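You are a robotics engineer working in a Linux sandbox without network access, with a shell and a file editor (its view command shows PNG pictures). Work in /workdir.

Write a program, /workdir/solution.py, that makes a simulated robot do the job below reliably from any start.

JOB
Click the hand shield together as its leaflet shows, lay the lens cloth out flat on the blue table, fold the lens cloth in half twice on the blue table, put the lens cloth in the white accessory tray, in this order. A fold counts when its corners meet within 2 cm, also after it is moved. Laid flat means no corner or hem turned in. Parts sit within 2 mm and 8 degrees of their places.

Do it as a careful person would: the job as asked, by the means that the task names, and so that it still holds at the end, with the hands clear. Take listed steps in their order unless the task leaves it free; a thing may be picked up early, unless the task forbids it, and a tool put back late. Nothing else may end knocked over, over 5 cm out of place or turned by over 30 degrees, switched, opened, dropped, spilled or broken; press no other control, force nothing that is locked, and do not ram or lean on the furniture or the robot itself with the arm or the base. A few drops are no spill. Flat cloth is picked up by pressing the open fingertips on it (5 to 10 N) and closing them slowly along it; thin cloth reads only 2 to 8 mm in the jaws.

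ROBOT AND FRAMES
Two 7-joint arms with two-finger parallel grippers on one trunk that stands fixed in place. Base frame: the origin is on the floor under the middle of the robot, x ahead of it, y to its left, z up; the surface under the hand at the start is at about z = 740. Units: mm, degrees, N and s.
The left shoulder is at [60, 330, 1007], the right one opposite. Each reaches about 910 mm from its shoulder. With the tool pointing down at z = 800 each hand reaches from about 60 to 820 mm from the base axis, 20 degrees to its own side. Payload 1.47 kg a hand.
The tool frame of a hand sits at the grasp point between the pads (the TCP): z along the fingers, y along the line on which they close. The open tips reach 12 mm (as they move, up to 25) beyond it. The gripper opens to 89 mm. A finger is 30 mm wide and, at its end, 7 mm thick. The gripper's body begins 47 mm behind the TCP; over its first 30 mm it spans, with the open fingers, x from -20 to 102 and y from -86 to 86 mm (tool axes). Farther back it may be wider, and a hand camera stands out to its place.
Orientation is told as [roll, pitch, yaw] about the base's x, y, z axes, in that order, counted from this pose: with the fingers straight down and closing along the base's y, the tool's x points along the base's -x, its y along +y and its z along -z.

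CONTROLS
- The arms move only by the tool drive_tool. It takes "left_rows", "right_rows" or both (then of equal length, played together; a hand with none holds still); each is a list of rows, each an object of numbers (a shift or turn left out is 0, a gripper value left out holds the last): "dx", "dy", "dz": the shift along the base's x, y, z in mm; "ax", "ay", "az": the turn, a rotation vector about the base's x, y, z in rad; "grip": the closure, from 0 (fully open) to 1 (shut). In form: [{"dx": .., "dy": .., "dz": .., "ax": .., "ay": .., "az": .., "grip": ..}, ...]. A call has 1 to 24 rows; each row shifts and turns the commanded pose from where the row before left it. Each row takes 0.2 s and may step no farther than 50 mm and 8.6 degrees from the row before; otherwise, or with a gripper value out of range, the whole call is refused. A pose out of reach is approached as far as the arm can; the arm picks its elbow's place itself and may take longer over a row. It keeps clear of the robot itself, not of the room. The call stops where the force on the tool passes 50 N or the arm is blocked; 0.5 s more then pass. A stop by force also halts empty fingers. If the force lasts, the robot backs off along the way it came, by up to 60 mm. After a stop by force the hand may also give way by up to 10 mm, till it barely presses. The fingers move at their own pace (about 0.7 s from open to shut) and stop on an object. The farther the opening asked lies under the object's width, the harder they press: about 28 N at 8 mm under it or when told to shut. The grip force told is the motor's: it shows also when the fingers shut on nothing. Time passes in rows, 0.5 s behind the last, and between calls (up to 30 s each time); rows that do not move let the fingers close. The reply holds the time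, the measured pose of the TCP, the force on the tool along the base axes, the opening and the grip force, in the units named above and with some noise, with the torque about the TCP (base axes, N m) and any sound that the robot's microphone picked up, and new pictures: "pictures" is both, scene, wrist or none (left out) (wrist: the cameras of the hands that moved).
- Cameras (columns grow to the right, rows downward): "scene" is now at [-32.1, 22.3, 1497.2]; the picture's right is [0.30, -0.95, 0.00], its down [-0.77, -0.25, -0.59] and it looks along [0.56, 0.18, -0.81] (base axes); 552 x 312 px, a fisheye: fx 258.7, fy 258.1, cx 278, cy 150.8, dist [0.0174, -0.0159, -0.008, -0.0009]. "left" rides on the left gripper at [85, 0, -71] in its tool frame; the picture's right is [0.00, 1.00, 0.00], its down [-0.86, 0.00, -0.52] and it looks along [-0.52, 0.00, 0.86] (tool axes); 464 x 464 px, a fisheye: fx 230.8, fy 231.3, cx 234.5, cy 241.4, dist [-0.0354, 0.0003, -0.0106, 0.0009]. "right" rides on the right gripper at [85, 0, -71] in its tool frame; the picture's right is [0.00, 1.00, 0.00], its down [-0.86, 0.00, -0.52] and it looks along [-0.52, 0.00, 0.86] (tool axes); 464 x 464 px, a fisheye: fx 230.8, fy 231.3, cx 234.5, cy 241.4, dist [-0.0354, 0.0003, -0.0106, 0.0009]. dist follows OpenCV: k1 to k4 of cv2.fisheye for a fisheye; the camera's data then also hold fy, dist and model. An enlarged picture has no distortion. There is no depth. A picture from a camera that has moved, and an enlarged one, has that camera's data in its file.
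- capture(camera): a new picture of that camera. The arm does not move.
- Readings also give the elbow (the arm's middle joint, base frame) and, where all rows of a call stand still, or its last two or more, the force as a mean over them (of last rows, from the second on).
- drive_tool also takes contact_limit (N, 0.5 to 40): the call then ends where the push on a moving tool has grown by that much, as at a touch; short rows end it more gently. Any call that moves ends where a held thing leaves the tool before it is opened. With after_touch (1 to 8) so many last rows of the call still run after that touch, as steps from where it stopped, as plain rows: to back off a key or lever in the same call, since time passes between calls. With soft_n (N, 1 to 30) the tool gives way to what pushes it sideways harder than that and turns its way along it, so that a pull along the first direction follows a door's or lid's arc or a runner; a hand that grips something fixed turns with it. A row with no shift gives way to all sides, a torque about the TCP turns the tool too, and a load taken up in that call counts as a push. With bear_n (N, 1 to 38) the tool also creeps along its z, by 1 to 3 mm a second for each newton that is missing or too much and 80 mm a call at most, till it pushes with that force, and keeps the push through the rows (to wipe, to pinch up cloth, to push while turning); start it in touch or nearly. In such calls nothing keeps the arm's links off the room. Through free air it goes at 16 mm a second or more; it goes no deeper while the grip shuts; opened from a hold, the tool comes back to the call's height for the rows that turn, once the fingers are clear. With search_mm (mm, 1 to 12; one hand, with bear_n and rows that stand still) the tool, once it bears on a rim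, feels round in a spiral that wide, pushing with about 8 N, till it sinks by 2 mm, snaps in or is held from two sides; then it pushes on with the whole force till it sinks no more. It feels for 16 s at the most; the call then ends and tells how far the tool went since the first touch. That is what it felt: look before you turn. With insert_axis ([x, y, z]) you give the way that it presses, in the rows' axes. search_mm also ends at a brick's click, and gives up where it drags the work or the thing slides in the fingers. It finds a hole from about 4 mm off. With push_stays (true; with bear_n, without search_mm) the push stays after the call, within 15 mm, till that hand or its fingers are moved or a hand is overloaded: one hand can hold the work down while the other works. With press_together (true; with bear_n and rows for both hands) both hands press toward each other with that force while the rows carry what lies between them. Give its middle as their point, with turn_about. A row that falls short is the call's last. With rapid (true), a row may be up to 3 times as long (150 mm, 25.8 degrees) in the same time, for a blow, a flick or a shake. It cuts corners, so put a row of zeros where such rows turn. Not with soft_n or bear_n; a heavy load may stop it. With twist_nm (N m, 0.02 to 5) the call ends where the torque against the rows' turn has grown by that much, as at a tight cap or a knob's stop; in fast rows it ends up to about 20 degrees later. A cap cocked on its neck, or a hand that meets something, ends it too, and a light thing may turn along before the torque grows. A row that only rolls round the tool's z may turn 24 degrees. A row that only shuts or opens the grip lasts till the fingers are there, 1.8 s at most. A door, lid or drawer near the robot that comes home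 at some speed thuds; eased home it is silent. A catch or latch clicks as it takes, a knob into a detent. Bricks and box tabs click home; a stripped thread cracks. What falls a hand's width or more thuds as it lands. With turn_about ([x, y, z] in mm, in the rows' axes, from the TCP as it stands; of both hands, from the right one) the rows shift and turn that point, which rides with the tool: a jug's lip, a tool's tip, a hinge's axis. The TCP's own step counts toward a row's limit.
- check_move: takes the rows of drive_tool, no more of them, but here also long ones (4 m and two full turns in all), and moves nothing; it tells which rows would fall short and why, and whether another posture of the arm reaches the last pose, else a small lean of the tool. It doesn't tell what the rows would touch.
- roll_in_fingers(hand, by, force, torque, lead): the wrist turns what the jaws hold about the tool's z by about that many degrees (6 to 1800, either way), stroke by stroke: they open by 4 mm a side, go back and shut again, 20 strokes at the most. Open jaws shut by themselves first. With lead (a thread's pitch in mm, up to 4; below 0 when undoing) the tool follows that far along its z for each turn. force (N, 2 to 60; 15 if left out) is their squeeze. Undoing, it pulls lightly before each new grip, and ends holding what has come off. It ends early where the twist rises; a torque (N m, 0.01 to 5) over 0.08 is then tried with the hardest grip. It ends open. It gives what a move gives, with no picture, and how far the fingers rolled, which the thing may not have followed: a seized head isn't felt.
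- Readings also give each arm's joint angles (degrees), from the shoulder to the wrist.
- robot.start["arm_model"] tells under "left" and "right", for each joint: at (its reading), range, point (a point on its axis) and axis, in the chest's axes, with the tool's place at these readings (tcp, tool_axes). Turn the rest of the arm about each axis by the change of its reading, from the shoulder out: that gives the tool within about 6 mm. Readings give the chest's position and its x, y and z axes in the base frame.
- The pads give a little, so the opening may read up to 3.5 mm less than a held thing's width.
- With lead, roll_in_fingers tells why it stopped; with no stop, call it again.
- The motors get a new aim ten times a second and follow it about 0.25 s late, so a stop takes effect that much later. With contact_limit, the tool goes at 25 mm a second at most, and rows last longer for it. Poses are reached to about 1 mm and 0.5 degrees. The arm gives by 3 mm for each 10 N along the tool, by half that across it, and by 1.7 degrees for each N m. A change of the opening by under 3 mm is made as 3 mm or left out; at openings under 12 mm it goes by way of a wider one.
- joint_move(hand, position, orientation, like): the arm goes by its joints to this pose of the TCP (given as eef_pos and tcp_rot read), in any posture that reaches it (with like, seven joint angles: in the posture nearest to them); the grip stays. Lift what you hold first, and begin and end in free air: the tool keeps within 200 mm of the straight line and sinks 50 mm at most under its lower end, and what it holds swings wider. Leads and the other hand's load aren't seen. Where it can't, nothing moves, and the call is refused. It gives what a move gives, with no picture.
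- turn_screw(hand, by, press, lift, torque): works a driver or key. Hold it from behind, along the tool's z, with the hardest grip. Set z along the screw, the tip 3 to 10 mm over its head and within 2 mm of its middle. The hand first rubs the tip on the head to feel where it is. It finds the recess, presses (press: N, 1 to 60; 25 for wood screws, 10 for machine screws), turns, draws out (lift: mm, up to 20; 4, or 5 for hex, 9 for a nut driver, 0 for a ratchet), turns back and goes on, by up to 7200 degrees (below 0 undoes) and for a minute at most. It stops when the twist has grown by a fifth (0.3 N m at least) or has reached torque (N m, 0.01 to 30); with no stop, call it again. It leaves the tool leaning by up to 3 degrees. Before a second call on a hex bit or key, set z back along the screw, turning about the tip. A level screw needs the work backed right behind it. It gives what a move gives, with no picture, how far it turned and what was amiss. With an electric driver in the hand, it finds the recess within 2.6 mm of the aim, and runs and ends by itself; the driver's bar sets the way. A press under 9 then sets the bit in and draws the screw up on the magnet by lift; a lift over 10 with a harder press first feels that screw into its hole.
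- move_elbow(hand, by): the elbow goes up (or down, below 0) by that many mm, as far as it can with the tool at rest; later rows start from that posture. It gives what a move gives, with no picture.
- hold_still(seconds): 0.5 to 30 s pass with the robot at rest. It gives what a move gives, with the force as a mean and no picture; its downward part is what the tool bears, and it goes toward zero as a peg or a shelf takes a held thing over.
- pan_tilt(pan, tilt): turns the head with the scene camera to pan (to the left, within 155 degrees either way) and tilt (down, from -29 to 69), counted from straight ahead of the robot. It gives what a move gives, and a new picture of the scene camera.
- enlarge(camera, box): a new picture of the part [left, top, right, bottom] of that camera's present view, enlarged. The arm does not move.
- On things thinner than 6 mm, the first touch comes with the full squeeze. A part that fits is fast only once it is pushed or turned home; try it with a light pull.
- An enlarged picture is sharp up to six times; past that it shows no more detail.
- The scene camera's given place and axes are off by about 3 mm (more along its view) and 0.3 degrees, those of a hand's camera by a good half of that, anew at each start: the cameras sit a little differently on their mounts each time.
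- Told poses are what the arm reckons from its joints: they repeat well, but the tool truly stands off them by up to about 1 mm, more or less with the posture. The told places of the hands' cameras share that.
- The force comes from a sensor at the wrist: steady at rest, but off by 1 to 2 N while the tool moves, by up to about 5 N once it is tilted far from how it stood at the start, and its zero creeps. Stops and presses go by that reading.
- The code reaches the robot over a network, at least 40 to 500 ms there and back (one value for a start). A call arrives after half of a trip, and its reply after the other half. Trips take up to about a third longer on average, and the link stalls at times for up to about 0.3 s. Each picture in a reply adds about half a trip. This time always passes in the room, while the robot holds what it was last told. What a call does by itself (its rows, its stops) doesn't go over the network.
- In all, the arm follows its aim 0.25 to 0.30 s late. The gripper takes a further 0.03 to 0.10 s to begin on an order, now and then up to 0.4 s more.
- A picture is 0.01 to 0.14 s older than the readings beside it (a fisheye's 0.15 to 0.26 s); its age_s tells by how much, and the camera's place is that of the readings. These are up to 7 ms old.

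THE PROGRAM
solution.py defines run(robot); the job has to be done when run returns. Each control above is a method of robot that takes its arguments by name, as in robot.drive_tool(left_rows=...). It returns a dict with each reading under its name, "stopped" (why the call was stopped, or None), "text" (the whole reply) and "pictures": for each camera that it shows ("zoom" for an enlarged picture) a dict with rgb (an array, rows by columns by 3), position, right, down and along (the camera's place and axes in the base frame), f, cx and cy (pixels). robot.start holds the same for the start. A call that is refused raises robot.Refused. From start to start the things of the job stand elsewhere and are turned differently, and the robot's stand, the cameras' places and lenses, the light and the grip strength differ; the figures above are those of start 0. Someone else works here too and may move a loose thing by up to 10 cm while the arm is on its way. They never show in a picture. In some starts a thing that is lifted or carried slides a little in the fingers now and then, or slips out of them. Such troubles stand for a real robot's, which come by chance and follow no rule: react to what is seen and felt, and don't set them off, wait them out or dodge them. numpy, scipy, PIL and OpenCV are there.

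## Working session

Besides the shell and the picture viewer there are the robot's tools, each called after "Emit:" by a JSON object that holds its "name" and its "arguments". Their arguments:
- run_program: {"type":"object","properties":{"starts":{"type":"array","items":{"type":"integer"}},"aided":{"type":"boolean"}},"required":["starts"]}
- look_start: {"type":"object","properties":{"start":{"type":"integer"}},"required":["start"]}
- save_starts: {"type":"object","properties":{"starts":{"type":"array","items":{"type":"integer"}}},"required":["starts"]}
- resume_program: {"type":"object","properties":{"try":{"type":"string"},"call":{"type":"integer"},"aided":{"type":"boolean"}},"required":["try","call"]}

Start 0 reads:
t: 0.0
left_eef_pos: [427.1, 427.5, 1079.3]
left_tcp_rot: [0.1, 0.0, -0.1]
left_wrist_force: [0.0, 0.0, 0.0]
left_torque: [0.0, 0.0, 0.0]
left_grip_width: 88.9
left_grasp_force: 0.1
left_joint angles: [-38.3, -20.5, 19.2, 117.7, 6.6, 81.8, 158.7]
left_elbow: [27.0, 282.0, 1299.0]
right_eef_pos: [460.3, -44.3, 1004.5]
right_tcp_rot: [0.0, 0.1, 0.1]
right_wrist_force: [0.0, 0.0, 0.0]
right_torque: [0.0, 0.0, 0.0]
right_grip_width: 88.9
right_grasp_force: 0.1
right_joint angles: [27.2, 3.1, 8.5, 107.1, -0.5, 69.9, -144.2]
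right_elbow: [116.9, -292.0, 1297.0]
chest position: [-0.1, -0.0, 1007.0]
chest axes: [[1.0, -0.0002, 0.0], [0.0002, 1.0, 0.0], [0.0, 0.0, 1.0]]
head pan, tilt: [17.7, 53.8]
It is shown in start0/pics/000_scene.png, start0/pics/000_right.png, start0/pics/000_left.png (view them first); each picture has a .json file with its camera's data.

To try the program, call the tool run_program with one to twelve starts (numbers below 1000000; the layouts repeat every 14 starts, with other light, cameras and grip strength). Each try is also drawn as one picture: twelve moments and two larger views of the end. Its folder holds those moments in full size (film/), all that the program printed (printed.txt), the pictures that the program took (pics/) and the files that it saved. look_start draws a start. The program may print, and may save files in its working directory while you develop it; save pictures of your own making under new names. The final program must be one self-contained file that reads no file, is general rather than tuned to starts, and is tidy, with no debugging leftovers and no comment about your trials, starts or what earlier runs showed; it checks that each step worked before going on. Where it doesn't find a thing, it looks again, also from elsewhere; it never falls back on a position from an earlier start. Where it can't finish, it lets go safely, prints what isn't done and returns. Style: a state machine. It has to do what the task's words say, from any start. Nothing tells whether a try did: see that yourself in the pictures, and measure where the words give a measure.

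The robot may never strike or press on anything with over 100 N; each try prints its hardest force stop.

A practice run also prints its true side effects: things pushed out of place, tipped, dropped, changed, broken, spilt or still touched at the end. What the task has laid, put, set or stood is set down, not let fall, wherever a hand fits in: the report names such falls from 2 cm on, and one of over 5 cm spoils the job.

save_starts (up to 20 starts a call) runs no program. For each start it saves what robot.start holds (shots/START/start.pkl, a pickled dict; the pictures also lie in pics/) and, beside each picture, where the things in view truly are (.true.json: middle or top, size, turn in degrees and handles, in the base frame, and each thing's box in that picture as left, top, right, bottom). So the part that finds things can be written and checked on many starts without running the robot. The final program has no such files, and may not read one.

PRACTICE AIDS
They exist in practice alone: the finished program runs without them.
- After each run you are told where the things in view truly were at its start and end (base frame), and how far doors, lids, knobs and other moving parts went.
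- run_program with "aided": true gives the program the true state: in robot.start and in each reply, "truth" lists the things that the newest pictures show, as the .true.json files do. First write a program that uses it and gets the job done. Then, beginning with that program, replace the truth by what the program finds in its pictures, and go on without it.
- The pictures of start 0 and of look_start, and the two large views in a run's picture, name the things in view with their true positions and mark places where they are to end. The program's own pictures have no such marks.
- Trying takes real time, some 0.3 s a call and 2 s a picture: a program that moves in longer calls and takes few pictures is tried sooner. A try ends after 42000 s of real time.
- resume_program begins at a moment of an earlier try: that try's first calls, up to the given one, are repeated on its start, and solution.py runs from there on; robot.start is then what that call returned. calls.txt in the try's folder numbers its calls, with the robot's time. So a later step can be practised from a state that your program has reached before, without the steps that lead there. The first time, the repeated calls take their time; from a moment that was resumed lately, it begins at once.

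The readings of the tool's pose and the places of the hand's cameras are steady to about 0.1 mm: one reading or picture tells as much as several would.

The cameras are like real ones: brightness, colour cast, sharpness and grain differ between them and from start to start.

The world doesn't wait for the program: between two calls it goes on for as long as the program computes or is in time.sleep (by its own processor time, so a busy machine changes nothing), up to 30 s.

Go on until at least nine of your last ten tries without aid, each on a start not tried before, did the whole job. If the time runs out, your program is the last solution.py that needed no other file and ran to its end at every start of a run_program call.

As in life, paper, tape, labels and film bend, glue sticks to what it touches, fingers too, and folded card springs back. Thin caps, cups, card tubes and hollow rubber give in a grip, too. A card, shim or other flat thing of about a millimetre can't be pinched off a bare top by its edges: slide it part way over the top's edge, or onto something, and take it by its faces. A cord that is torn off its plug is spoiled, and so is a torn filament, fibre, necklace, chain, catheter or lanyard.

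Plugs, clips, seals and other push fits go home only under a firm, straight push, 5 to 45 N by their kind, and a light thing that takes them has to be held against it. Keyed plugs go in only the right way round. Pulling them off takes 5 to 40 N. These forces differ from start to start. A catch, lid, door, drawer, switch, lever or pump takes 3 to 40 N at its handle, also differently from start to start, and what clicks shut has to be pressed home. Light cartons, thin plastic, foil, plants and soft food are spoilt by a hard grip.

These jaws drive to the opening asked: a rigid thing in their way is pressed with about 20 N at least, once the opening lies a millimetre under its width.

```bash
cd /workdir; ls -laR . | head -50; cat start0/pics/*.json; nproc; free -g; python3 -c "import cv2, scipy, numpy; print(cv2.__version__, scipy.__version__, numpy.__version__)"; pip list 2>/dev/null | head -50
```

```text
.:
total 16
drwxr-xr-x  4 agent agent 4096 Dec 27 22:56 .
drwxr-xr-x 22 root  root  4096 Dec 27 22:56 ..
drwxr-xr-x  2 agent agent 4096 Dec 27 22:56 pics
drwxr-xr-x  3 agent agent 4096 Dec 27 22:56 start0

./pics:
total 8
drwxr-xr-x 2 agent agent 4096 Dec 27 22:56 .
drwxr-xr-x 4 agent agent 4096 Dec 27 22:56 ..

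./start0:
total 12
drwxr-xr-x 3 agent agent 4096 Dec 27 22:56 .
drwxr-xr-x 4 agent agent 4096 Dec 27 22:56 ..
drwxr-xr-x 2 agent agent 4096 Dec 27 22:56 pics

./start0/pics:
total 908
drwxr-xr-x 2 agent agent   4096 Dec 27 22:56 .
drwxr-xr-x 3 agent agent   4096 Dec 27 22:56 ..
-rw-r--r-- 1 agent agent    270 Jan  1  1970 000_left.json
-rw-r--r-- 1 agent agent 320797 Jan  1  1970 000_left.png
-rw-r--r-- 1 agent agent    272 Jan  1  1970 000_right.json
-rw-r--r-- 1 agent agent 320862 Jan  1  1970 000_right.png
-rw-r--r-- 1 agent agent    271 Jan  1  1970 000_scene.json
-rw-r--r-- 1 agent agent 259931 Jan  1  1970 000_scene.png
{"position": [342.7, 429.1, 1150.2], "right": [0.0014, 1.0, 0.0011], "down": [0.8558, -0.0017, 0.5172], "along": [0.5172, 0.0002, -0.8558], "f": 230.8, "cx": 234.5, "cy": 241.4, "fy": 231.3, "dist": [-0.0354, 0.0003, -0.0106, 0.0009], "model": "fisheye", "age_s": 0.231}{"position": [374.8, -45.1, 1075.0], "right": [-0.0012, 1.0, -0.0009], "down": [0.8564, 0.0014, 0.5163], "along": [0.5163, -0.0001, -0.8564], "f": 230.8, "cx": 234.5, "cy": 241.4, "fy": 231.3, "dist": [-0.0354, 0.0003, -0.0106, 0.0009], "model": "fisheye", "age_s": 0.216}{"position": [-32.1, 22.3, 1497.2], "right": [0.304, -0.9527, 0.0], "down": [-0.7684, -0.2452, -0.5911], "along": [0.5631, 0.1797, -0.8066], "f": 258.7, "cx": 278.0, "cy": 150.8, "fy": 258.1, "dist": [0.0174, -0.0159, -0.008, -0.0009], "model": "fisheye", "age_s": 0.227}2
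               total        used        free      shared  buff/cache   available
Mem:               3           0           3           0           0           3
Swap:              0           0           0
4.12.0 1.16.1 2.3.5
```

View /workdir/start0/pics/000_scene.png

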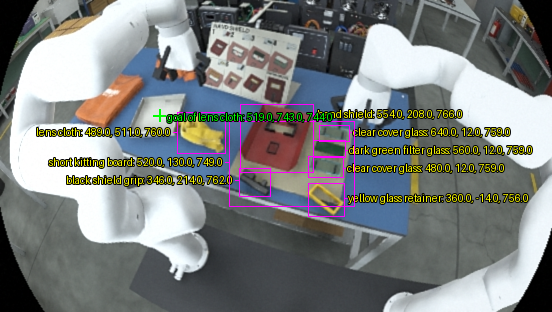

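View /workdir/start0/pics/000_right.png

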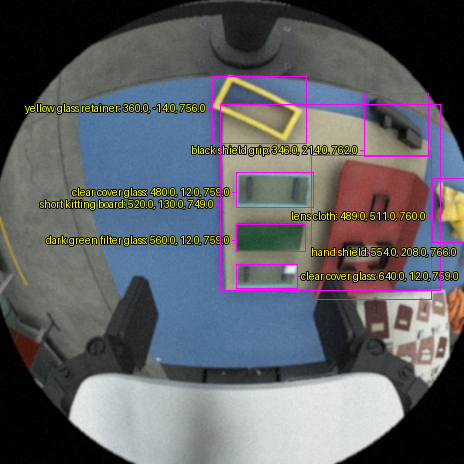

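View /workdir/start0/pics/000_left.png

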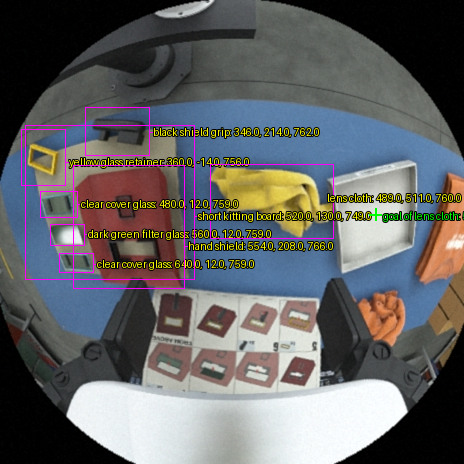

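Emit:
{"name": "save_starts", "arguments": {"starts": [0,1,2,3,4,5,6,7,8,9,10,11,12,13]}}

```text
shots/0: start.pkl, pics/000_scene.true.json, pics/000_right.true.json, pics/000_left.true.json
shots/1: start.pkl, pics/000_scene.true.json, pics/000_right.true.json, pics/000_left.true.json
shots/2: start.pkl, pics/000_scene.true.json, pics/000_right.true.json, pics/000_left.true.json
shots/3: start.pkl, pics/000_scene.true.json, pics/000_right.true.json, pics/000_left.true.json
shots/4: start.pkl, pics/000_scene.true.json, pics/000_right.true.json, pics/000_left.true.json
shots/5: start.pkl, pics/000_scene.true.json, pics/000_right.true.json, pics/000_left.true.json
shots/6: start.pkl, pics/000_scene.true.json, pics/000_right.true.json, pics/000_left.true.json
shots/7: start.pkl, pics/000_scene.true.json, pics/000_right.true.json, pics/000_left.true.json
shots/8: start.pkl, pics/000_scene.true.json, pics/000_right.true.json, pics/000_left.true.json
shots/9: start.pkl, pics/000_scene.true.json, pics/000_right.true.json, pics/000_left.true.json
shots/10: start.pkl, pics/000_scene.true.json, pics/000_right.true.json, pics/000_left.true.json
shots/11: start.pkl, pics/000_scene.true.json, pics/000_right.true.json, pics/000_left.true.json
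shots/12: start.pkl, pics/000_scene.true.json, pics/000_right.true.json, pics/000_left.true.json
shots/13: start.pkl, pics/000_scene.true.json, pics/000_right.true.json, pics/000_left.true.json
```

Emit:
{"name": "look_start", "arguments": {"start": 1}}

```text
t: 0.0
left_eef_pos: [542.5, 326.5, 1006.3]
left_tcp_rot: [0.0, -0.1, 0.0]
left_wrist_force: [0.0, 0.0, 0.0]
left_torque: [0.0, 0.0, 0.0]
left_grip_width: 88.7
left_grasp_force: 0.0
left_joint angles: [103.0, -40.3, -81.1, 106.5, -40.2, 83.0, -149.6]
left_elbow: [152.0, 496.9, 1236.1]
right_eef_pos: [439.2, -145.9, 1026.1]
right_tcp_rot: [0.0, 0.0, 0.0]
right_wrist_force: [0.0, 0.0, 0.0]
right_torque: [0.0, 0.0, 0.0]
right_grip_width: 88.7
right_grasp_force: 0.1
right_joint angles: [83.3, -18.3, -50.5, 118.4, -14.6, 74.0, -141.6]
right_elbow: [93.1, -395.0, 1295.8]
chest position: [-0.1, -0.0, 1007.0]
chest axes: [[1.0, -0.0002, 0.0], [0.0002, 1.0, 0.0], [0.0, 0.0, 1.0]]
head pan, tilt: [-7.3, 55.5]
pictures: runs/002_start1/pics/000_scene.png, runs/002_start1/pics/000_right.png, runs/002_start1/pics/000_left.png
```

```bash
cd /workdir; cat shots/0/pics/000_scene.true.json; echo; ls shots/0/pics; python3 -c "
import pickle
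d=pickle.load(open('shots/0/start.pkl','rb'))
for k,v in d.items():
    if k=='pictures':
        for c,p in v.items(): print(c,{a:(b if a!='rgb' else b.shape) for a,b in p.items()})
    else: print(k,repr(v))
"
python3 -c "
from PIL import Image
ims=[Image.open(f'shots/{i}/pics/000_scene.png') for i in range(14)]
W=Image.new('RGB',(552*3,312*5))
for i,im in enumerate(ims): W.paste(im,((i%3)*552,(i//3)*312))
W.save('pics/all_scene.png')
"
```

```text
{"time_s": 0.0, "things": [{"name": "clear cover glass", "centre": [640.0, 12.0, 759.0], "size": [108.0, 51.0, 3.0], "yaw": -90.0, "tilt": 0, "foot_top_z": [758.0, 761.0], "box": [319, 125, 349, 141]}, {"name": "dark green filter glass", "centre": [560.0, 12.0, 759.0], "size": [108.0, 51.0, 3.0], "yaw": -90.0, "tilt": 0, "foot_top_z": [758.0, 761.0], "box": [313, 140, 345, 157]}, {"name": "clear cover glass", "centre": [480.0, 12.0, 759.0], "size": [108.0, 51.0, 3.0], "yaw": -90.0, "tilt": 0, "foot_top_z": [758.0, 761.0], "box": [308, 156, 343, 177]}, {"name": "yellow glass retainer", "centre": [360.0, -14.0, 756.0], "size": [108.0, 51.0, 12.0], "yaw": 65.0, "tilt": 0, "foot_top_z": [750.0, 762.0], "box": [308, 183, 344, 216]}, {"name": "black shield grip", "centre": [346.0, 214.0, 762.0], "size": [28.0, 110.0, 42.0], "yaw": 180.0, "tilt": 104, "foot_top_z": [740.0, 784.0], "box": [239, 168, 270, 196]}, {"name": "lens cloth", "centre": [489.0, 511.0, 760.0], "corners": [[539.0, 602.0, 745.0], [486.0, 614.0, 741.0], [427.0, 400.0, 741.0], [517.0, 412.0, 753.0]], "top_z": 798.0, "own_corners": [[486.0, 614.0, 741.0], [547.0, 531.0, 741.0], [427.0, 400.0, 741.0], [446.0, 423.0, 780.0]], "lies_open": 0.22, "box": [177, 112, 225, 153]}, {"name": "blue table", "top": [670.0, 490.0, 740.0], "size": [1580.0, 700.0], "yaw": -90.0},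 {"name": "white accessory tray", "top": [519.0, 743.0, 744.0], "size": [210.0, 210.0], "yaw": -71.0}, {"name": "short kitting board", "centre": [520.0, 130.0, 749.0], "size": [385.0, 330.0, 18.0], "yaw": -90.0, "tilt": 0, "foot_top_z": [740.0, 758.0], "box": [229, 121, 354, 206]}, {"name": "hand shield", "centre": [554.0, 208.0, 766.0], "size": [204.0, 257.0, 32.0], "yaw": -90.0, "tilt": 0, "foot_top_z": [750.0, 782.0], "box": [240, 104, 313, 172]}]}
000_left.json
000_left.png
000_left.true.json
000_right.json
000_right.png
000_right.true.json
000_scene.json
000_scene.png
000_scene.true.json
stopped None
text 't: 0.0\nleft_eef_pos: [427.1, 427.5, 1079.3]\nleft_tcp_rot: [0.1, 0.0, -0.1]\nleft_wrist_force: [0.0, 0.0, 0.0]\nleft_torque: [0.0, 0.0, 0.0]\nleft_grip_width: 88.9\nleft_grasp_force: 0.1\nleft_joint angles: [-38.3, -20.5, 19.2, 117.7, 6.6, 81.8, 158.7]\nleft_elbow: [27.0, 282.0, 1299.0]\nright_eef_pos: [460.3, -44.3, 1004.5]\nright_tcp_rot: [0.0, 0.1, 0.1]\nright_wrist_force: [0.0, 0.0, 0.0]\nright_torque: [0.0, 0.0, 0.0]\nright_grip_width: 88.9\nright_grasp_force: 0.1\nright_joint angles: [27.2, 3.1, 8.5, 107.1, -0.5, 69.9, -144.2]\nright_elbow: [116.9, -292.0, 1297.0]\nchest position: [-0.1, -0.0, 1007.0]\nchest axes: [[1.0, -0.0002, 0.0], [0.0002, 1.0, 0.0], [0.0, 0.0, 1.0]]\nhead pan, tilt: [17.7, 53.8]'
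t 0.0
left_eef_pos [427.1, 427.5, 1079.3]
left_tcp_rot [0.1, 0.0, -0.1]
left_wrist_force [0.0, 0.0, 0.0]
left_torque [0.0, 0.0, 0.0]
left_grip_width 88.9
left_grasp_force 0.1
left_joint angles [-38.3, -20.5, 19.2, 117.7, 6.6, 81.8, 158.7]
left_elbow [27.0, 282.0, 1299.0]
right_eef_pos [460.3, -44.3, 1004.5]
right_tcp_rot [0.0, 0.1, 0.1]
right_wrist_force [0.0, 0.0, 0.0]
right_torque [0.0, 0.0, 0.0]
right_grip_width 88.9
right_grasp_force 0.1
right_joint angles [27.2, 3.1, 8.5, 107.1, -0.5, 69.9, -144.2]
right_elbow [116.9, -292.0, 1297.0]
chest position [-0.1, -0.0, 1007.0]
chest axes [[1.0, -0.0002, 0.0], [0.0002, 1.0, 0.0], [0.0, 0.0, 1.0]]
head pan, tilt [17.7, 53.8]
scene {'position': array([ -32.1,   22.3, 1497.2]), 'right': array([ 0.304 , -0.9527,  0.    ]), 'down': array([-0.7684, -0.2452, -0.5911]), 'along': array([ 0.5631,  0.1797, -0.8066]), 'f': 258.7, 'cx': 278.0, 'cy': 150.8, 'fy': 258.1, 'dist': array([ 0.0174, -0.0159, -0.008 , -0.0009]), 'model': 'fisheye', 'age_s': 0.227, 'rgb': (312, 552, 3)}
right {'position': array([ 374.8,  -45.1, 1075. ]), 'right': array([-1.2e-03,  1.0e+00, -9.0e-04]), 'down': array([0.8564, 0.0014, 0.5163]), 'along': array([ 5.163e-01, -1.000e-04, -8.564e-01]), 'f': 230.8, 'cx': 234.5, 'cy': 241.4, 'fy': 231.3, 'dist': array([-0.0354,  0.0003, -0.0106,  0.0009]), 'model': 'fisheye', 'age_s': 0.216, 'rgb': (464, 464, 3)}
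left {'position': array([ 342.7,  429.1, 1150.2]), 'right': array([0.0014, 1.    , 0.0011]), 'down': array([ 0.8558, -0.0017,  0.5172]), 'along': array([ 5.172e-01,  2.000e-04, -8.558e-01]), 'f': 230.8, 'cx': 234.5, 'cy': 241.4, 'fy': 231.3, 'dist': array([-0.0354,  0.0003, -0.0106,  0.0009]), 'model': 'fisheye', 'age_s': 0.231, 'rgb': (464, 464, 3)}
arm_model {'left': {'at': [-38.34, -20.48, 19.22, 117.68, 6.6, 81.79, 158.71], 'range': [[-175.0, 175.0], [-116.0, 118.0], [-175.0, 175.0], [-3.0, 181.0], [-175.0, 175.0], [-95.0, 178.0], [-175.0, 175.0]], 'point': [[60.0, 330.0, 0.0], [60.0, 330.0, 0.0], [-20.4, 266.4, 274.5], [26.7, 281.7, 291.8], [356.3, 399.9, 319.2], [356.3, 399.9, 319.2], [427.1, 427.5, 222.2]], 'axis': [[0.0, 0.0, -1.0], [-0.6204, 0.7843, 0.0], [0.2744, 0.2171, -0.9368], [-0.3439, 0.9319, 0.1152], [-0.9227, -0.3582, 0.1425], [-0.3616, 0.9323, 0.0015], [0.0002, -0.0015, 1.0]], 'slides': [False, False, False, False, False, False, False], 'tcp': [427.1, 427.7, 72.4], 'tool_axes': [[-1.0, 0.0016, 0.0002], [0.0016, 1.0, 0.0015], [-0.0002, 0.0015, -1.0]]}, 'right': {'at': [27.19, 3.09, 8.55, 107.14, -0.45, 69.88, -144.18], 'range': [[-175.0, 175.0], [-116.0, 118.0], [-175.0, 175.0], [-3.0, 181.0], [-175.0, 175.0], [-95.0, 178.0], [-175.0, 175.0]], 'point': [[60.0, -330.0, 0.0], [60.0, -330.0, 0.0], [74.0, -322.8, 292.6], [116.6, -292.2, 289.8], [399.0, -88.5, 244.3], [399.0, -88.5, 244.3], [460.5, -44.0, 147.2]], 'axis': [[0.0, 0.0, 1.0], [-0.457, 0.8895, 0.0], [0.0479, 0.0246, 0.9986], [-0.5839, 0.8118, 0.008], [0.7603, 0.5503, -0.3452], [-0.5862, 0.8102, 0.0006], [-0.0014, -0.0003, -1.0]], 'slides': [False, False, False, False, False, False, False], 'tcp': [460.3, -44.1, -2.6], 'tool_axes': [[-1.0, -0.0012, 0.0014], [-0.0012, 1.0, -0.0003], [-0.0014, -0.0003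, -1.0]]}}
```

View /workdir/pics/all_scene.png

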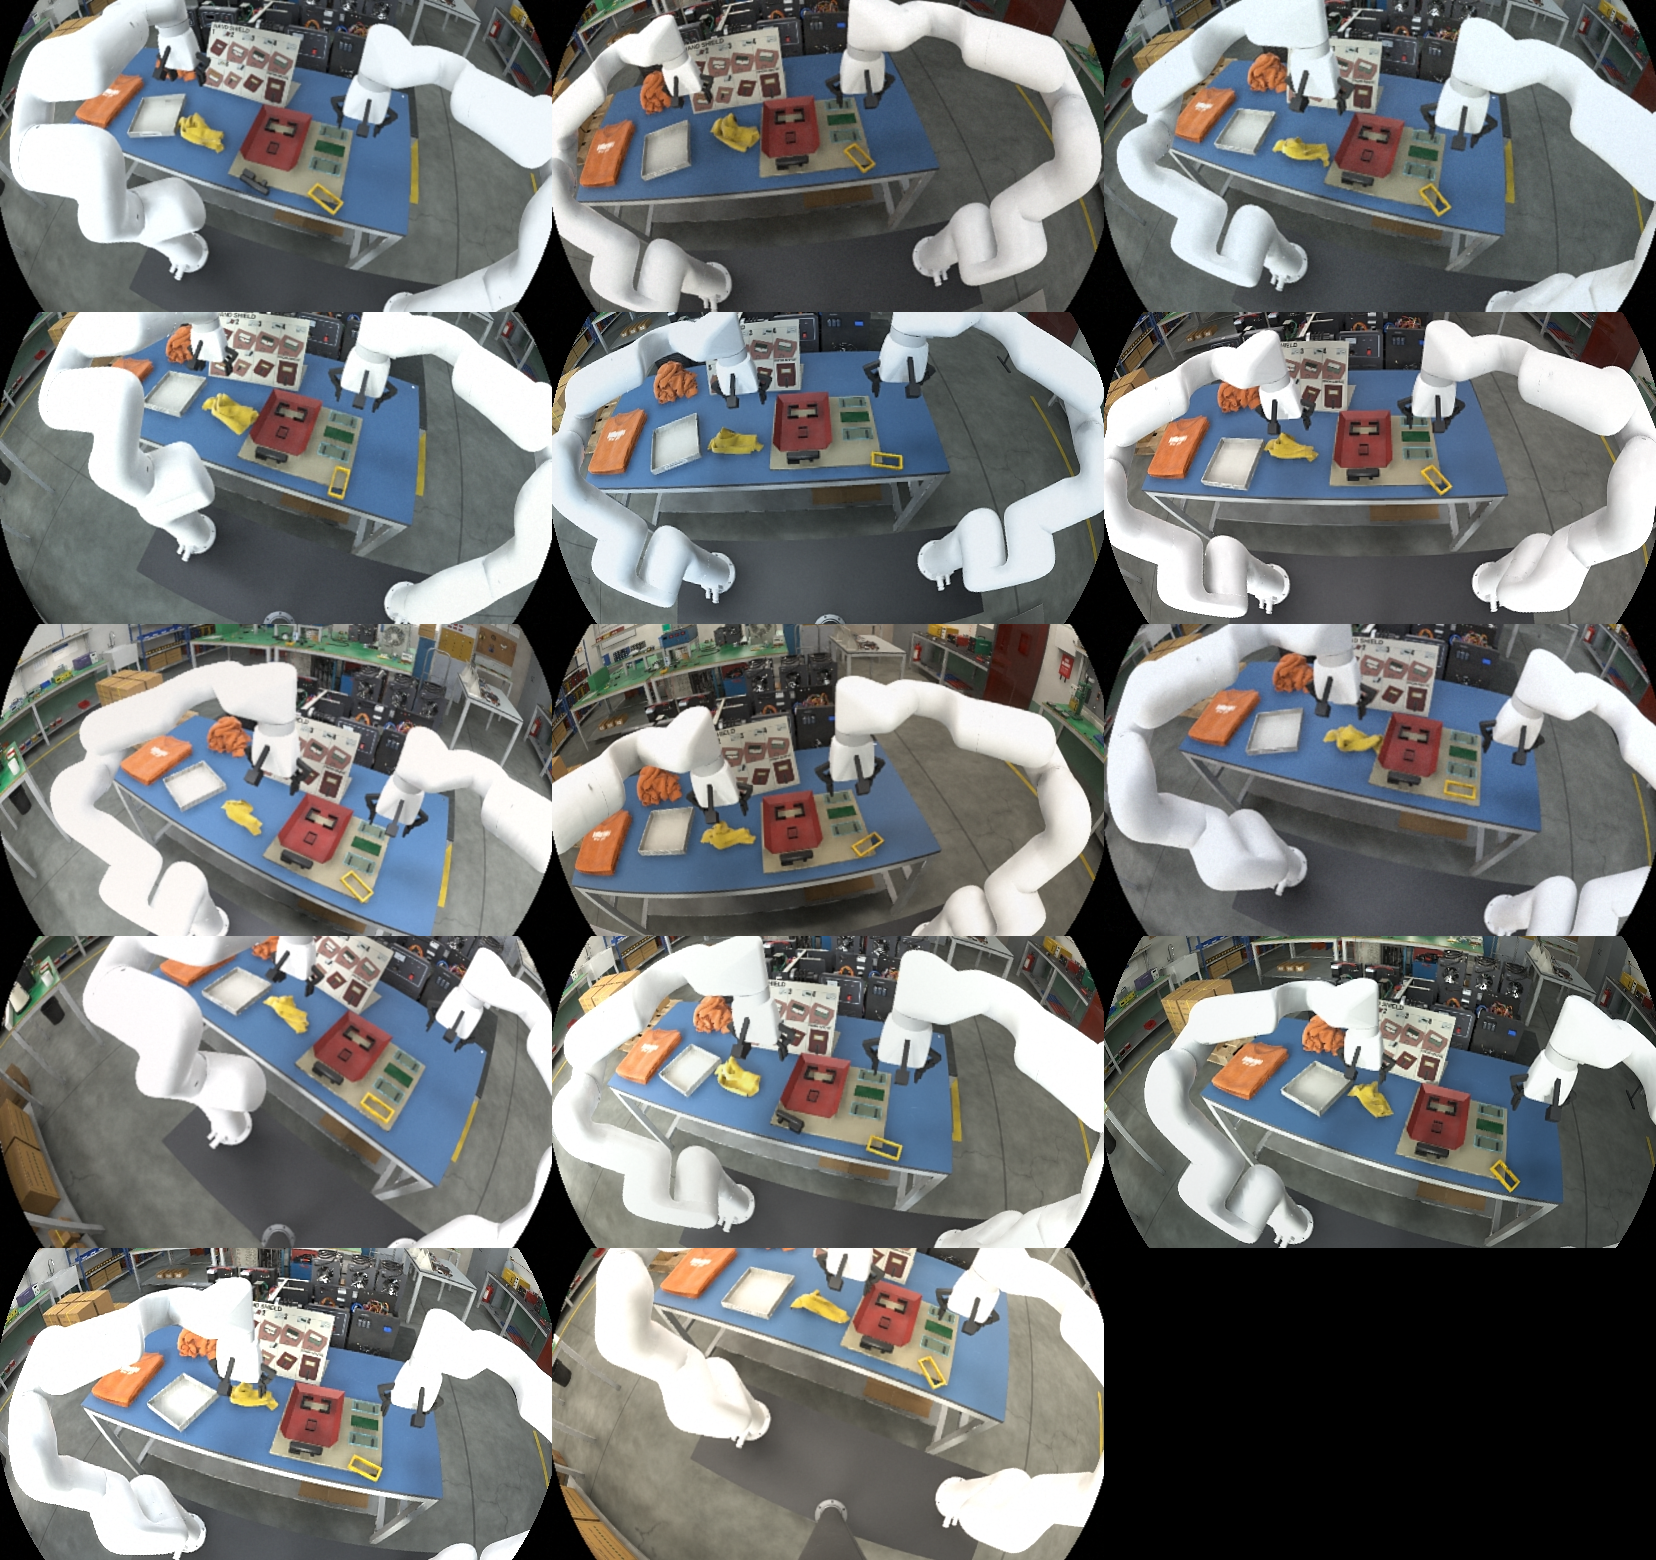

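```bash
cd /workdir; python3 -c "
import json,pickle
for i in range(14):
    seen={}
    for c in ['scene','left','right']:
        for t in json.load(open(f'shots/{i}/pics/000_{c}.true.json'))['things']:
            t.pop('box',None)
            seen[t['name']+str(t.get('centre',''))]=t
    d=pickle.load(open(f'shots/{i}/start.pkl','rb'))
    print('==',i,d['left_eef_pos'],d['right_eef_pos'],d['head pan, tilt'],d['chest position'],d['left_joint angles'],d['right_joint angles'])
    for t in seen.values(): print('  ',' '.join(f'{v}' if k=='name' else f'{k}={v}' for k,v in t.items()).replace('.0',''))
"
```

```text
== 0 [427.1, 427.5, 1079.3] [460.3, -44.3, 1004.5] [17.7, 53.8] [-0.1, -0.0, 1007.0] [-38.3, -20.5, 19.2, 117.7, 6.6, 81.8, 158.7] [27.2, 3.1, 8.5, 107.1, -0.5, 69.9, -144.2]
   clear cover glass centre=[640, 12, 759] size=[108, 51, 3] yaw=-90 tilt=0 foot_top_z=[758, 761]
   dark green filter glass centre=[560, 12, 759] size=[108, 51, 3] yaw=-90 tilt=0 foot_top_z=[758, 761]
   clear cover glass centre=[480, 12, 759] size=[108, 51, 3] yaw=-90 tilt=0 foot_top_z=[758, 761]
   yellow glass retainer centre=[360, -14, 756] size=[108, 51, 12] yaw=65 tilt=0 foot_top_z=[750, 762]
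   black shield grip centre=[346, 214, 762] size=[28, 110, 42] yaw=180 tilt=104 foot_top_z=[740, 784]
   lens cloth centre=[489, 511, 760] corners=[[539, 602, 745], [486, 614, 741], [427, 400, 741], [517, 412, 753]] top_z=798 own_corners=[[486, 614, 741], [547, 531, 741], [427, 400, 741], [446, 423, 780]] lies_open=0.22
   blue table top=[670, 490, 740] size=[1580, 700] yaw=-90
   white accessory tray top=[519, 743, 744] size=[210, 210] yaw=-71
   short kitting board centre=[520, 130, 749] size=[385, 330, 18] yaw=-90 tilt=0 foot_top_z=[740, 758]
   hand shield centre=[554, 208, 766] size=[204, 257, 32] yaw=-90 tilt=0 foot_top_z=[750, 782]
== 1 [542.5, 326.5, 1006.3] [439.2, -145.9, 1026.1] [-7.3, 55.5] [-0.1, -0.0, 1007.0] [103.0, -40.3, -81.1, 106.5, -40.2, 83.0, -149.6] [83.3, -18.3, -50.5, 118.4, -14.6, 74.0, -141.6]
   clear cover glass centre=[690, -138, 759] size=[108, 51, 3] yaw=-90 tilt=0 foot_top_z=[758, 761]
   dark green filter glass centre=[610, -138, 759] size=[108, 51, 3] yaw=-90 tilt=0 foot_top_z=[758, 761]
   clear cover glass centre=[530, -138, 759] size=[108, 51, 3] yaw=-90 tilt=0 foot_top_z=[758, 761]
   yellow glass retainer centre=[432, -171, 756] size=[108, 51, 12] yaw=-151 tilt=0 foot_top_z=[750, 762]
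   black shield grip centre=[434, 55, 771] size=[28, 110, 42] yaw=0 tilt=0 foot_top_z=[750, 792]
   lens cloth centre=[617, 288, 759] corners=[[681, 361, 741], [638, 390, 741], [518, 228, 753], [577, 175, 749]] top_z=804 own_corners=[[638, 390, 741], [673, 302, 743], [537, 215, 741], [530, 226, 741]] lies_open=0.24
   blue table top=[720, 340, 740] size=[1580, 700] yaw=-90
   white accessory tray top=[570, 580, 744] size=[210, 210] yaw=-77
   short kitting board centre=[570, -20, 749] size=[385, 330, 18] yaw=-90 tilt=0 foot_top_z=[740, 758]
   shield leaflet centre=[858, 281, 873] size=[420, 193, 265] yaw=-88 tilt=0 foot_top_z=[740, 1005]
   white accessory tray centre=[570, 580, 755] size=[220, 220, 30] yaw=-77 tilt=0 foot_top_z=[740, 770]
   hand shield centre=[604, 58, 766] size=[204, 257, 32] yaw=-90 tilt=0 foot_top_z=[750, 782]
== 2 [377.2, 266.8, 1094.0] [388.7, -46.9, 1058.7] [14.4, 52.0] [-0.1, 0.2, 1007.0] [82.5, -50.2, -42.7, 121.3, -31.8, 98.5, -133.3] [36.3, -8.8, 4.1, 111.4, 0.6, 77.4, -139.8]
   clear cover glass centre=[640, 12, 759] size=[108, 51, 3] yaw=-90 tilt=0 foot_top_z=[758, 761]
   dark green filter glass centre=[560, 12, 759] size=[108, 51, 3] yaw=-90 tilt=0 foot_top_z=[758, 761]
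   clear cover glass centre=[480, 12, 759] size=[108, 51, 3] yaw=-90 tilt=0 foot_top_z=[758, 761]
   yellow glass retainer centre=[383, -55, 756] size=[108, 51, 12] yaw=46 tilt=0 foot_top_z=[750, 762]
   black shield grip centre=[384, 205, 771] size=[28, 110, 42] yaw=0 tilt=0 foot_top_z=[750, 792]
   lens cloth centre=[461, 463, 760] corners=[[519, 377, 751], [487, 577, 744], [437, 580, 741], [430, 335, 741]] top_z=803 own_corners=[[434, 566, 741], [471, 438, 741], [422, 347, 741], [493, 382, 770]] lies_open=0.21
   blue table top=[670, 490, 740] size=[1580, 700] yaw=-90
   white accessory tray top=[500, 763, 744] size=[210, 210] yaw=-86
   short kitting board centre=[520, 130, 749] size=[385, 330, 18] yaw=-90 tilt=0 foot_top_z=[740, 758]
   hand shield centre=[554, 208, 766] size=[204, 257, 32] yaw=-90 tilt=0 foot_top_z=[750, 782]
== 3 [485.2, 424.2, 1006.2] [463.1, -4.5, 1034.8] [20.2, 59.2] [-0.0, -0.1, 1006.9] [-44.7, -9.0, 30.3, 118.8, 4.8, 69.2, 163.6] [24.5, 7.9, 15.6, 96.6, -2.3, 75.8, -139.3]
   clear cover glass centre=[640, 12, 759] size=[108, 51, 3] yaw=-90 tilt=0 foot_top_z=[758, 761]
   dark green filter glass centre=[560, 12, 759] size=[108, 51, 3] yaw=-90 tilt=0 foot_top_z=[758, 761]
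   clear cover glass centre=[480, 12, 759] size=[108, 51, 3] yaw=-90 tilt=0 foot_top_z=[758, 761]
   yellow glass retainer centre=[374, -32, 756] size=[108, 51, 12] yaw=-180 tilt=0 foot_top_z=[750, 762]
   black shield grip centre=[384, 205, 771] size=[28, 110, 42] yaw=0 tilt=0 foot_top_z=[750, 792]
   lens cloth centre=[537, 446, 756] corners=[[579, 544, 741], [517, 559, 752], [447, 358, 741], [538, 311, 756]] top_z=797 own_corners=[[516, 540, 741], [587, 472, 741], [502, 330, 750], [447, 358, 741]] lies_open=0.27
   blue table top=[670, 490, 740] size=[1580, 700] yaw=-90
   white accessory tray top=[560, 733, 744] size=[210, 210] yaw=-90
   short kitting board centre=[520, 130, 749] size=[385, 330, 18] yaw=-90 tilt=0 foot_top_z=[740, 758]
   hand shield centre=[553, 208, 766] size=[204, 257, 32] yaw=-90 tilt=0 foot_top_z=[750, 782]
   shield leaflet centre=[821, 439, 873] size=[420, 193, 265] yaw=-86 tilt=0 foot_top_z=[740, 1005]
   white accessory tray centre=[560, 733, 755] size=[220, 220, 30] yaw=-90 tilt=0 foot_top_z=[740, 770]
== 4 [494.8, 200.4, 990.3] [421.2, -191.7, 1069.4] [-3.5, 58.5] [-0.0, -0.0, 1007.1] [106.4, -29.5, -77.1, 115.6, -30.0, 74.1, -139.9] [81.7, -29.6, -47.1, 117.5, -21.3, 84.0, -139.1]
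   clear cover glass centre=[690, -138, 759] size=[108, 51, 3] yaw=-90 tilt=0 foot_top_z=[758, 761]
   dark green filter glass centre=[610, -138, 759] size=[108, 51, 3] yaw=-90 tilt=0 foot_top_z=[758, 761]
   clear cover glass centre=[530, -138, 759] size=[108, 51, 3] yaw=-90 tilt=0 foot_top_z=[758, 761]
   yellow glass retainer centre=[412, -225, 753] size=[108, 51, 12] yaw=81 tilt=7 foot_top_z=[740, 766]
   black shield grip centre=[434, 55, 771] size=[28, 110, 42] yaw=0 tilt=0 foot_top_z=[750, 792]
   lens cloth centre=[524, 328, 759] corners=[[555, 231, 752], [556, 411, 743], [500, 421, 741], [487, 219, 741]] top_z=804 own_corners=[[500, 421, 741], [573, 345, 741], [487, 219, 741], [482, 248, 741]] lies_open=0.19
   blue table top=[720, 340, 740] size=[1580, 700] yaw=-90
   white accessory tray top=[551, 582, 744] size=[210, 210] yaw=-72
   hand shield centre=[604, 58, 766] size=[204, 257, 32] yaw=-90 tilt=0 foot_top_z=[750, 782]
   short kitting board centre=[570, -20, 749] size=[385, 330, 18] yaw=-90 tilt=0 foot_top_z=[740, 758]
   shield leaflet centre=[902, 272, 873] size=[420, 193, 265] yaw=-93 tilt=0 foot_top_z=[740, 1005]
== 5 [458.0, 248.7, 995.9] [444.1, -130.8, 1007.9] [-0.5, 54.6] [-0.1, 0.0, 1007.0] [78.9, -27.6, -57.7, 124.9, -24.3, 72.2, -147.8] [47.2, -8.9, -18.5, 119.3, -3.0, 69.2, -150.1]
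   clear cover glass centre=[690, -138, 759] size=[108, 51, 3] yaw=-90 tilt=0 foot_top_z=[758, 761]
   dark green filter glass centre=[610, -138, 759] size=[108, 51, 3] yaw=-90 tilt=0 foot_top_z=[758, 761]
   clear cover glass centre=[530, -138, 759] size=[108, 51, 3] yaw=-90 tilt=0 foot_top_z=[758, 761]
   yellow glass retainer centre=[419, -192, 756] size=[108, 51, 12] yaw=33 tilt=0 foot_top_z=[750, 762]
   black shield grip centre=[434, 55, 771] size=[28, 110, 42] yaw=0 tilt=0 foot_top_z=[750, 792]
   lens cloth centre=[566, 354, 757] corners=[[616, 438, 745], [570, 463, 743], [509, 255, 741], [579, 255, 741]] top_z=801 own_corners=[[563, 451, 741], [623, 362, 742], [509, 255, 741], [557, 278, 760]] lies_open=0.2
   blue table top=[720, 340, 740] size=[1580, 700] yaw=-90
   white accessory tray top=[503, 583, 744] size=[210, 210] yaw=-95
   short kitting board centre=[570, -20, 749] size=[385, 330, 18] yaw=-90 tilt=0 foot_top_z=[740, 758]
   hand shield centre=[604, 58, 766] size=[204, 257, 32] yaw=-90 tilt=0 foot_top_z=[750, 782]
   white accessory tray centre=[503, 583, 755] size=[220, 220, 30] yaw=-95 tilt=0 foot_top_z=[740, 770]
== 6 [372.2, 275.3, 1098.5] [462.8, -15.2, 1004.3] [29.9, 40.3] [-0.1, 0.0, 1006.9] [70.9, -45.0, -38.1, 122.1, -26.0, 95.4, -140.8] [29.1, 6.8, 9.5, 102.7, -1.1, 70.6, -141.1]
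   clear cover glass centre=[640, 12, 759] size=[108, 51, 3] yaw=-90 tilt=0 foot_top_z=[758, 761]
   dark green filter glass centre=[560, 12, 759] size=[108, 51, 3] yaw=-90 tilt=0 foot_top_z=[758, 761]
   clear cover glass centre=[480, 12, 759] size=[108, 51, 3] yaw=-90 tilt=0 foot_top_z=[758, 761]
   yellow glass retainer centre=[393, -8, 756] size=[108, 51, 12] yaw=-116 tilt=0 foot_top_z=[750, 762]
   black shield grip centre=[384, 205, 771] size=[28, 110, 42] yaw=0 tilt=0 foot_top_z=[750, 792]
   lens cloth centre=[473, 495, 757] corners=[[507, 580, 743], [467, 591, 741], [419, 394, 741], [481, 399, 744]] top_z=797 own_corners=[[467, 591, 741], [525, 494, 741], [419, 394, 741], [456, 422, 752]] lies_open=0.17
   blue table top=[670, 490, 740] size=[1580, 700] yaw=-90
   white accessory tray top=[501, 779, 744] size=[210, 210] yaw=-111
   short kitting board centre=[520, 130, 749] size=[385, 330, 18] yaw=-90 tilt=0 foot_top_z=[740, 758]
   hand shield centre=[554, 208, 766] size=[204, 257, 32] yaw=-90 tilt=0 foot_top_z=[750, 782]
== 7 [433.8, 163.0, 1039.7] [434.8, -158.5, 1062.5] [-11.7, 40.7] [0.0, -0.0, 1007.2] [39.7, -14.0, -14.0, 119.2, -3.4, 74.4, -152.8] [85.6, -22.7, -50.6, 114.3, -17.6, 80.9, -139.8]
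   clear cover glass centre=[690, -188, 759] size=[108, 51, 3] yaw=-90 tilt=0 foot_top_z=[758, 761]
   dark green filter glass centre=[610, -188, 759] size=[108, 51, 3] yaw=-90 tilt=0 foot_top_z=[758, 761]
   clear cover glass centre=[530, -188, 759] size=[108, 51, 3] yaw=-90 tilt=0 foot_top_z=[758, 761]
   yellow glass retainer centre=[446, -244, 756] size=[108, 51, 12] yaw=113 tilt=0 foot_top_z=[750, 762]
   black shield grip centre=[434, 5, 771] size=[28, 110, 42] yaw=0 tilt=0 foot_top_z=[750, 792]
   lens cloth centre=[575, 262, 760] corners=[[619, 348, 744], [573, 371, 741], [534, 159, 745], [565, 147, 741]] top_z=813 own_corners=[[566, 359, 741], [634, 281, 743], [538, 159, 741], [574, 181, 760]] lies_open=0.19
   blue table top=[720, 290, 740] size=[1580, 700] yaw=-90
   white accessory tray top=[634, 535, 744] size=[210, 210] yaw=-92
   short kitting board centre=[570, -70, 749] size=[385, 330, 18] yaw=-90 tilt=0 foot_top_z=[740, 758]
   hand shield centre=[604, 8, 766] size=[204, 257, 32] yaw=-90 tilt=0 foot_top_z=[750, 782]
== 8 [405.4, 223.8, 1065.5] [421.3, -190.6, 1019.6] [14.1, 56.5] [0.0, -0.0, 1006.9] [36.8, -24.0, -15.8, 123.1, -6.4, 80.0, -156.6] [81.0, -29.2, -49.5, 125.0, -22.4, 76.1, -138.9]
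   clear cover glass centre=[690, -138, 759] size=[108, 51, 3] yaw=-90 tilt=0 foot_top_z=[758, 761]
   dark green filter glass centre=[610, -138, 759] size=[108, 51, 3] yaw=-90 tilt=0 foot_top_z=[758, 761]
   clear cover glass centre=[530, -138, 759] size=[108, 51, 3] yaw=-90 tilt=0 foot_top_z=[758, 761]
   yellow glass retainer centre=[448, -138, 756] size=[108, 51, 12] yaw=-90 tilt=0 foot_top_z=[750, 762]
   black shield grip centre=[434, 55, 771] size=[28, 110, 42] yaw=0 tilt=0 foot_top_z=[750, 792]
   lens cloth centre=[574, 271, 760] corners=[[603, 383, 746], [553, 397, 741], [525, 169, 755], [608, 169, 758]] top_z=797 own_corners=[[549, 383, 741], [624, 298, 742], [525, 169, 755], [575, 186, 791]] lies_open=0.21
   blue table top=[720, 340, 740] size=[1580, 700] yaw=-90
   white accessory tray top=[552, 615, 744] size=[210, 210] yaw=-71
   short kitting board centre=[570, -20, 749] size=[385, 330, 18] yaw=-90 tilt=0 foot_top_z=[740, 758]
   hand shield centre=[604, 58, 766] size=[204, 257, 32] yaw=-90 tilt=0 foot_top_z=[750, 782]
== 9 [418.7, 384.3, 1022.8] [550.6, -31.4, 1023.8] [40.8, 61.0] [0.0, -0.1, 1006.9] [-31.3, -23.9, 19.1, 129.6, 8.0, 73.3, 163.9] [9.8, 21.4, 27.4, 82.3, -9.9, 78.7, -142.5]
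   clear cover glass centre=[640, 12, 759] size=[108, 51, 3] yaw=-90 tilt=0 foot_top_z=[758, 761]
   dark green filter glass centre=[560, 12, 759] size=[108, 51, 3] yaw=-90 tilt=0 foot_top_z=[758, 761]
   clear cover glass centre=[480, 12, 759] size=[108, 51, 3] yaw=-90 tilt=0 foot_top_z=[758, 761]
   yellow glass retainer centre=[398, 12, 756] size=[108, 51, 12] yaw=-90 tilt=0 foot_top_z=[750, 762]
   black shield grip centre=[384, 205, 771] size=[28, 110, 42] yaw=0 tilt=0 foot_top_z=[750, 792]
   lens cloth centre=[533, 503, 761] corners=[[559, 607, 754], [522, 624, 741], [476, 401, 747], [541, 399, 741]] top_z=809 own_corners=[[516, 611, 741], [579, 518, 742], [475, 407, 741], [559, 428, 747]] lies_open=0.2
   blue table top=[670, 490, 740] size=[1580, 700] yaw=-90
   white accessory tray top=[500, 758, 744] size=[210, 210] yaw=-89
   short kitting board centre=[520, 130, 749] size=[385, 330, 18] yaw=-90 tilt=0 foot_top_z=[740, 758]
   hand shield centre=[554, 208, 766] size=[204, 257, 32] yaw=-90 tilt=0 foot_top_z=[750, 782]
== 10 [370.9, 275.7, 1081.9] [389.9, -39.8, 1069.3] [13.8, 51.1] [0.1, 0.1, 1006.8] [65.7, -43.5, -36.7, 125.5, -24.2, 91.6, -143.3] [37.6, -7.8, 3.5, 108.7, 0.4, 79.0, -138.9]
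   clear cover glass centre=[640, 12, 759] size=[108, 51, 3] yaw=-90 tilt=0 foot_top_z=[758, 761]
   dark green filter glass centre=[560, 12, 759] size=[108, 51, 3] yaw=-90 tilt=0 foot_top_z=[758, 761]
   clear cover glass centre=[480, 12, 759] size=[108, 51, 3] yaw=-90 tilt=0 foot_top_z=[758, 761]
   yellow glass retainer centre=[355, -69, 753] size=[108, 51, 12] yaw=83 tilt=8 foot_top_z=[740, 766]
   black shield grip centre=[374, 258, 764] size=[28, 110, 42] yaw=21 tilt=90 foot_top_z=[750, 778]
   lens cloth centre=[520, 543, 760] corners=[[572, 637, 744], [523, 654, 741], [447, 447, 742], [555, 442, 743]] top_z=807 own_corners=[[517, 641, 741], [579, 552, 741], [447, 447, 742], [474, 462, 744]] lies_open=0.26
   blue table top=[670, 490, 740] size=[1580, 700] yaw=-90
   white accessory tray top=[512, 785, 744] size=[210, 210] yaw=-105
   hand shield centre=[554, 208, 766] size=[204, 257, 32] yaw=-90 tilt=0 foot_top_z=[750, 782]
   short kitting board centre=[520, 130, 749] size=[385, 330, 18] yaw=-90 tilt=0 foot_top_z=[740, 758]
== 11 [476.2, 242.0, 1005.2] [416.1, -203.2, 1090.1] [19.0, 45.7] [0.1, -0.1, 1007.1] [89.6, -29.3, -65.4, 119.8, -27.6, 75.2, -145.1] [80.3, -31.0, -45.2, 115.1, -21.5, 87.9, -139.7]
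   clear cover glass centre=[690, -188, 759] size=[108, 51, 3] yaw=-90 tilt=0 foot_top_z=[758, 761]
   dark green filter glass centre=[610, -188, 759] size=[108, 51, 3] yaw=-90 tilt=0 foot_top_z=[758, 761]
   clear cover glass centre=[530, -188, 759] size=[108, 51, 3] yaw=-90 tilt=0 foot_top_z=[758, 761]
   yellow glass retainer centre=[419, -261, 755] size=[108, 51, 12] yaw=-126 tilt=9 foot_top_z=[740, 770]
   black shield grip centre=[434, 5, 771] size=[28, 110, 42] yaw=0 tilt=0 foot_top_z=[750, 792]
   lens cloth centre=[609, 289, 760] corners=[[652, 367, 745], [601, 386, 741], [530, 234, 747], [573, 180, 741]] top_z=805 own_corners=[[601, 386, 741], [653, 289, 742], [552, 202, 742], [566, 228, 778]] lies_open=0.18
   blue table top=[720, 290, 740] size=[1580, 700] yaw=-90
   white accessory tray top=[596, 521, 744] size=[210, 210] yaw=-103
   hand shield centre=[604, 8, 766] size=[204, 257, 32] yaw=-90 tilt=0 foot_top_z=[750, 782]
   white accessory tray centre=[596, 521, 755] size=[220, 220, 30] yaw=-103 tilt=0 foot_top_z=[740, 770]
   short kitting board centre=[570, -70, 749] size=[385, 330, 18] yaw=-90 tilt=0 foot_top_z=[740, 758]
   shield leaflet centre=[882, 244, 873] size=[420, 193, 265] yaw=-96 tilt=0 foot_top_z=[740, 1005]
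== 12 [401.0, 231.3, 1045.0] [428.5, -176.2, 1039.3] [15.7, 47.5] [0.1, 0.1, 1007.2] [36.5, -25.4, -16.6, 127.5, -7.2, 77.1, -156.9] [82.0, -25.8, -49.1, 120.2, -19.7, 78.0, -139.7]
   clear cover glass centre=[690, -138, 759] size=[108, 51, 3] yaw=-90 tilt=0 foot_top_z=[758, 761]
   dark green filter glass centre=[610, -138, 759] size=[108, 51, 3] yaw=-90 tilt=0 foot_top_z=[758, 761]
   clear cover glass centre=[530, -138, 759] size=[108, 51, 3] yaw=-90 tilt=0 foot_top_z=[758, 761]
   yellow glass retainer centre=[420, -153, 756] size=[108, 51, 12] yaw=-108 tilt=0 foot_top_z=[750, 762]
   black shield grip centre=[434, 55, 771] size=[28, 110, 42] yaw=0 tilt=0 foot_top_z=[750, 792]
   lens cloth centre=[629, 331, 759] corners=[[678, 245, 752], [670, 418, 744], [621, 439, 745], [592, 220, 741]] top_z=807 own_corners=[[616, 428, 741], [681, 346, 741], [592, 220, 741], [623, 248, 761]] lies_open=0.2
   blue table top=[720, 340, 740] size=[1580, 700] yaw=-90
   white accessory tray top=[534, 590, 744] size=[210, 210] yaw=-108
   short kitting board centre=[570, -20, 749] size=[385, 330, 18] yaw=-90 tilt=0 foot_top_z=[740, 758]
   hand shield centre=[604, 58, 766] size=[204, 257, 32] yaw=-90 tilt=0 foot_top_z=[750, 782]
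== 13 [431.7, 166.7, 1003.7] [444.3, -130.5, 998.9] [22.1, 68.8] [-0.0, -0.0, 1006.8] [39.2, -13.9, -14.1, 125.0, -3.6, 68.6, -153.2] [47.1, -8.5, -18.5, 120.4, -2.9, 67.8, -150.0]
   clear cover glass centre=[690, -138, 759] size=[108, 51, 3] yaw=-90 tilt=0 foot_top_z=[758, 761]
   dark green filter glass centre=[610, -138, 759] size=[108, 51, 3] yaw=-90 tilt=0 foot_top_z=[758, 761]
   clear cover glass centre=[530, -138, 759] size=[108, 51, 3] yaw=-90 tilt=0 foot_top_z=[758, 761]
   yellow glass retainer centre=[422, -146, 756] size=[108, 51, 12] yaw=-136 tilt=0 foot_top_z=[750, 762]
   black shield grip centre=[434, 55, 771] size=[28, 110, 42] yaw=0 tilt=0 foot_top_z=[750, 792]
   lens cloth centre=[532, 305, 760] corners=[[531, 180, 741], [549, 392, 742], [495, 402, 753], [492, 205, 752]] top_z=812 own_corners=[[493, 398, 741], [575, 319, 742], [505, 193, 741], [496, 227, 747]] lies_open=0.17
   blue table top=[720, 340, 740] size=[1580, 700] yaw=-90
   white accessory tray top=[532, 567, 744] size=[210, 210] yaw=-91
   short kitting board centre=[570, -20, 749] size=[385, 330, 18] yaw=-90 tilt=0 foot_top_z=[740, 758]
   hand shield centre=[604, 58, 766] size=[204, 257, 32] yaw=-90 tilt=0 foot_top_z=[750, 782]
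```

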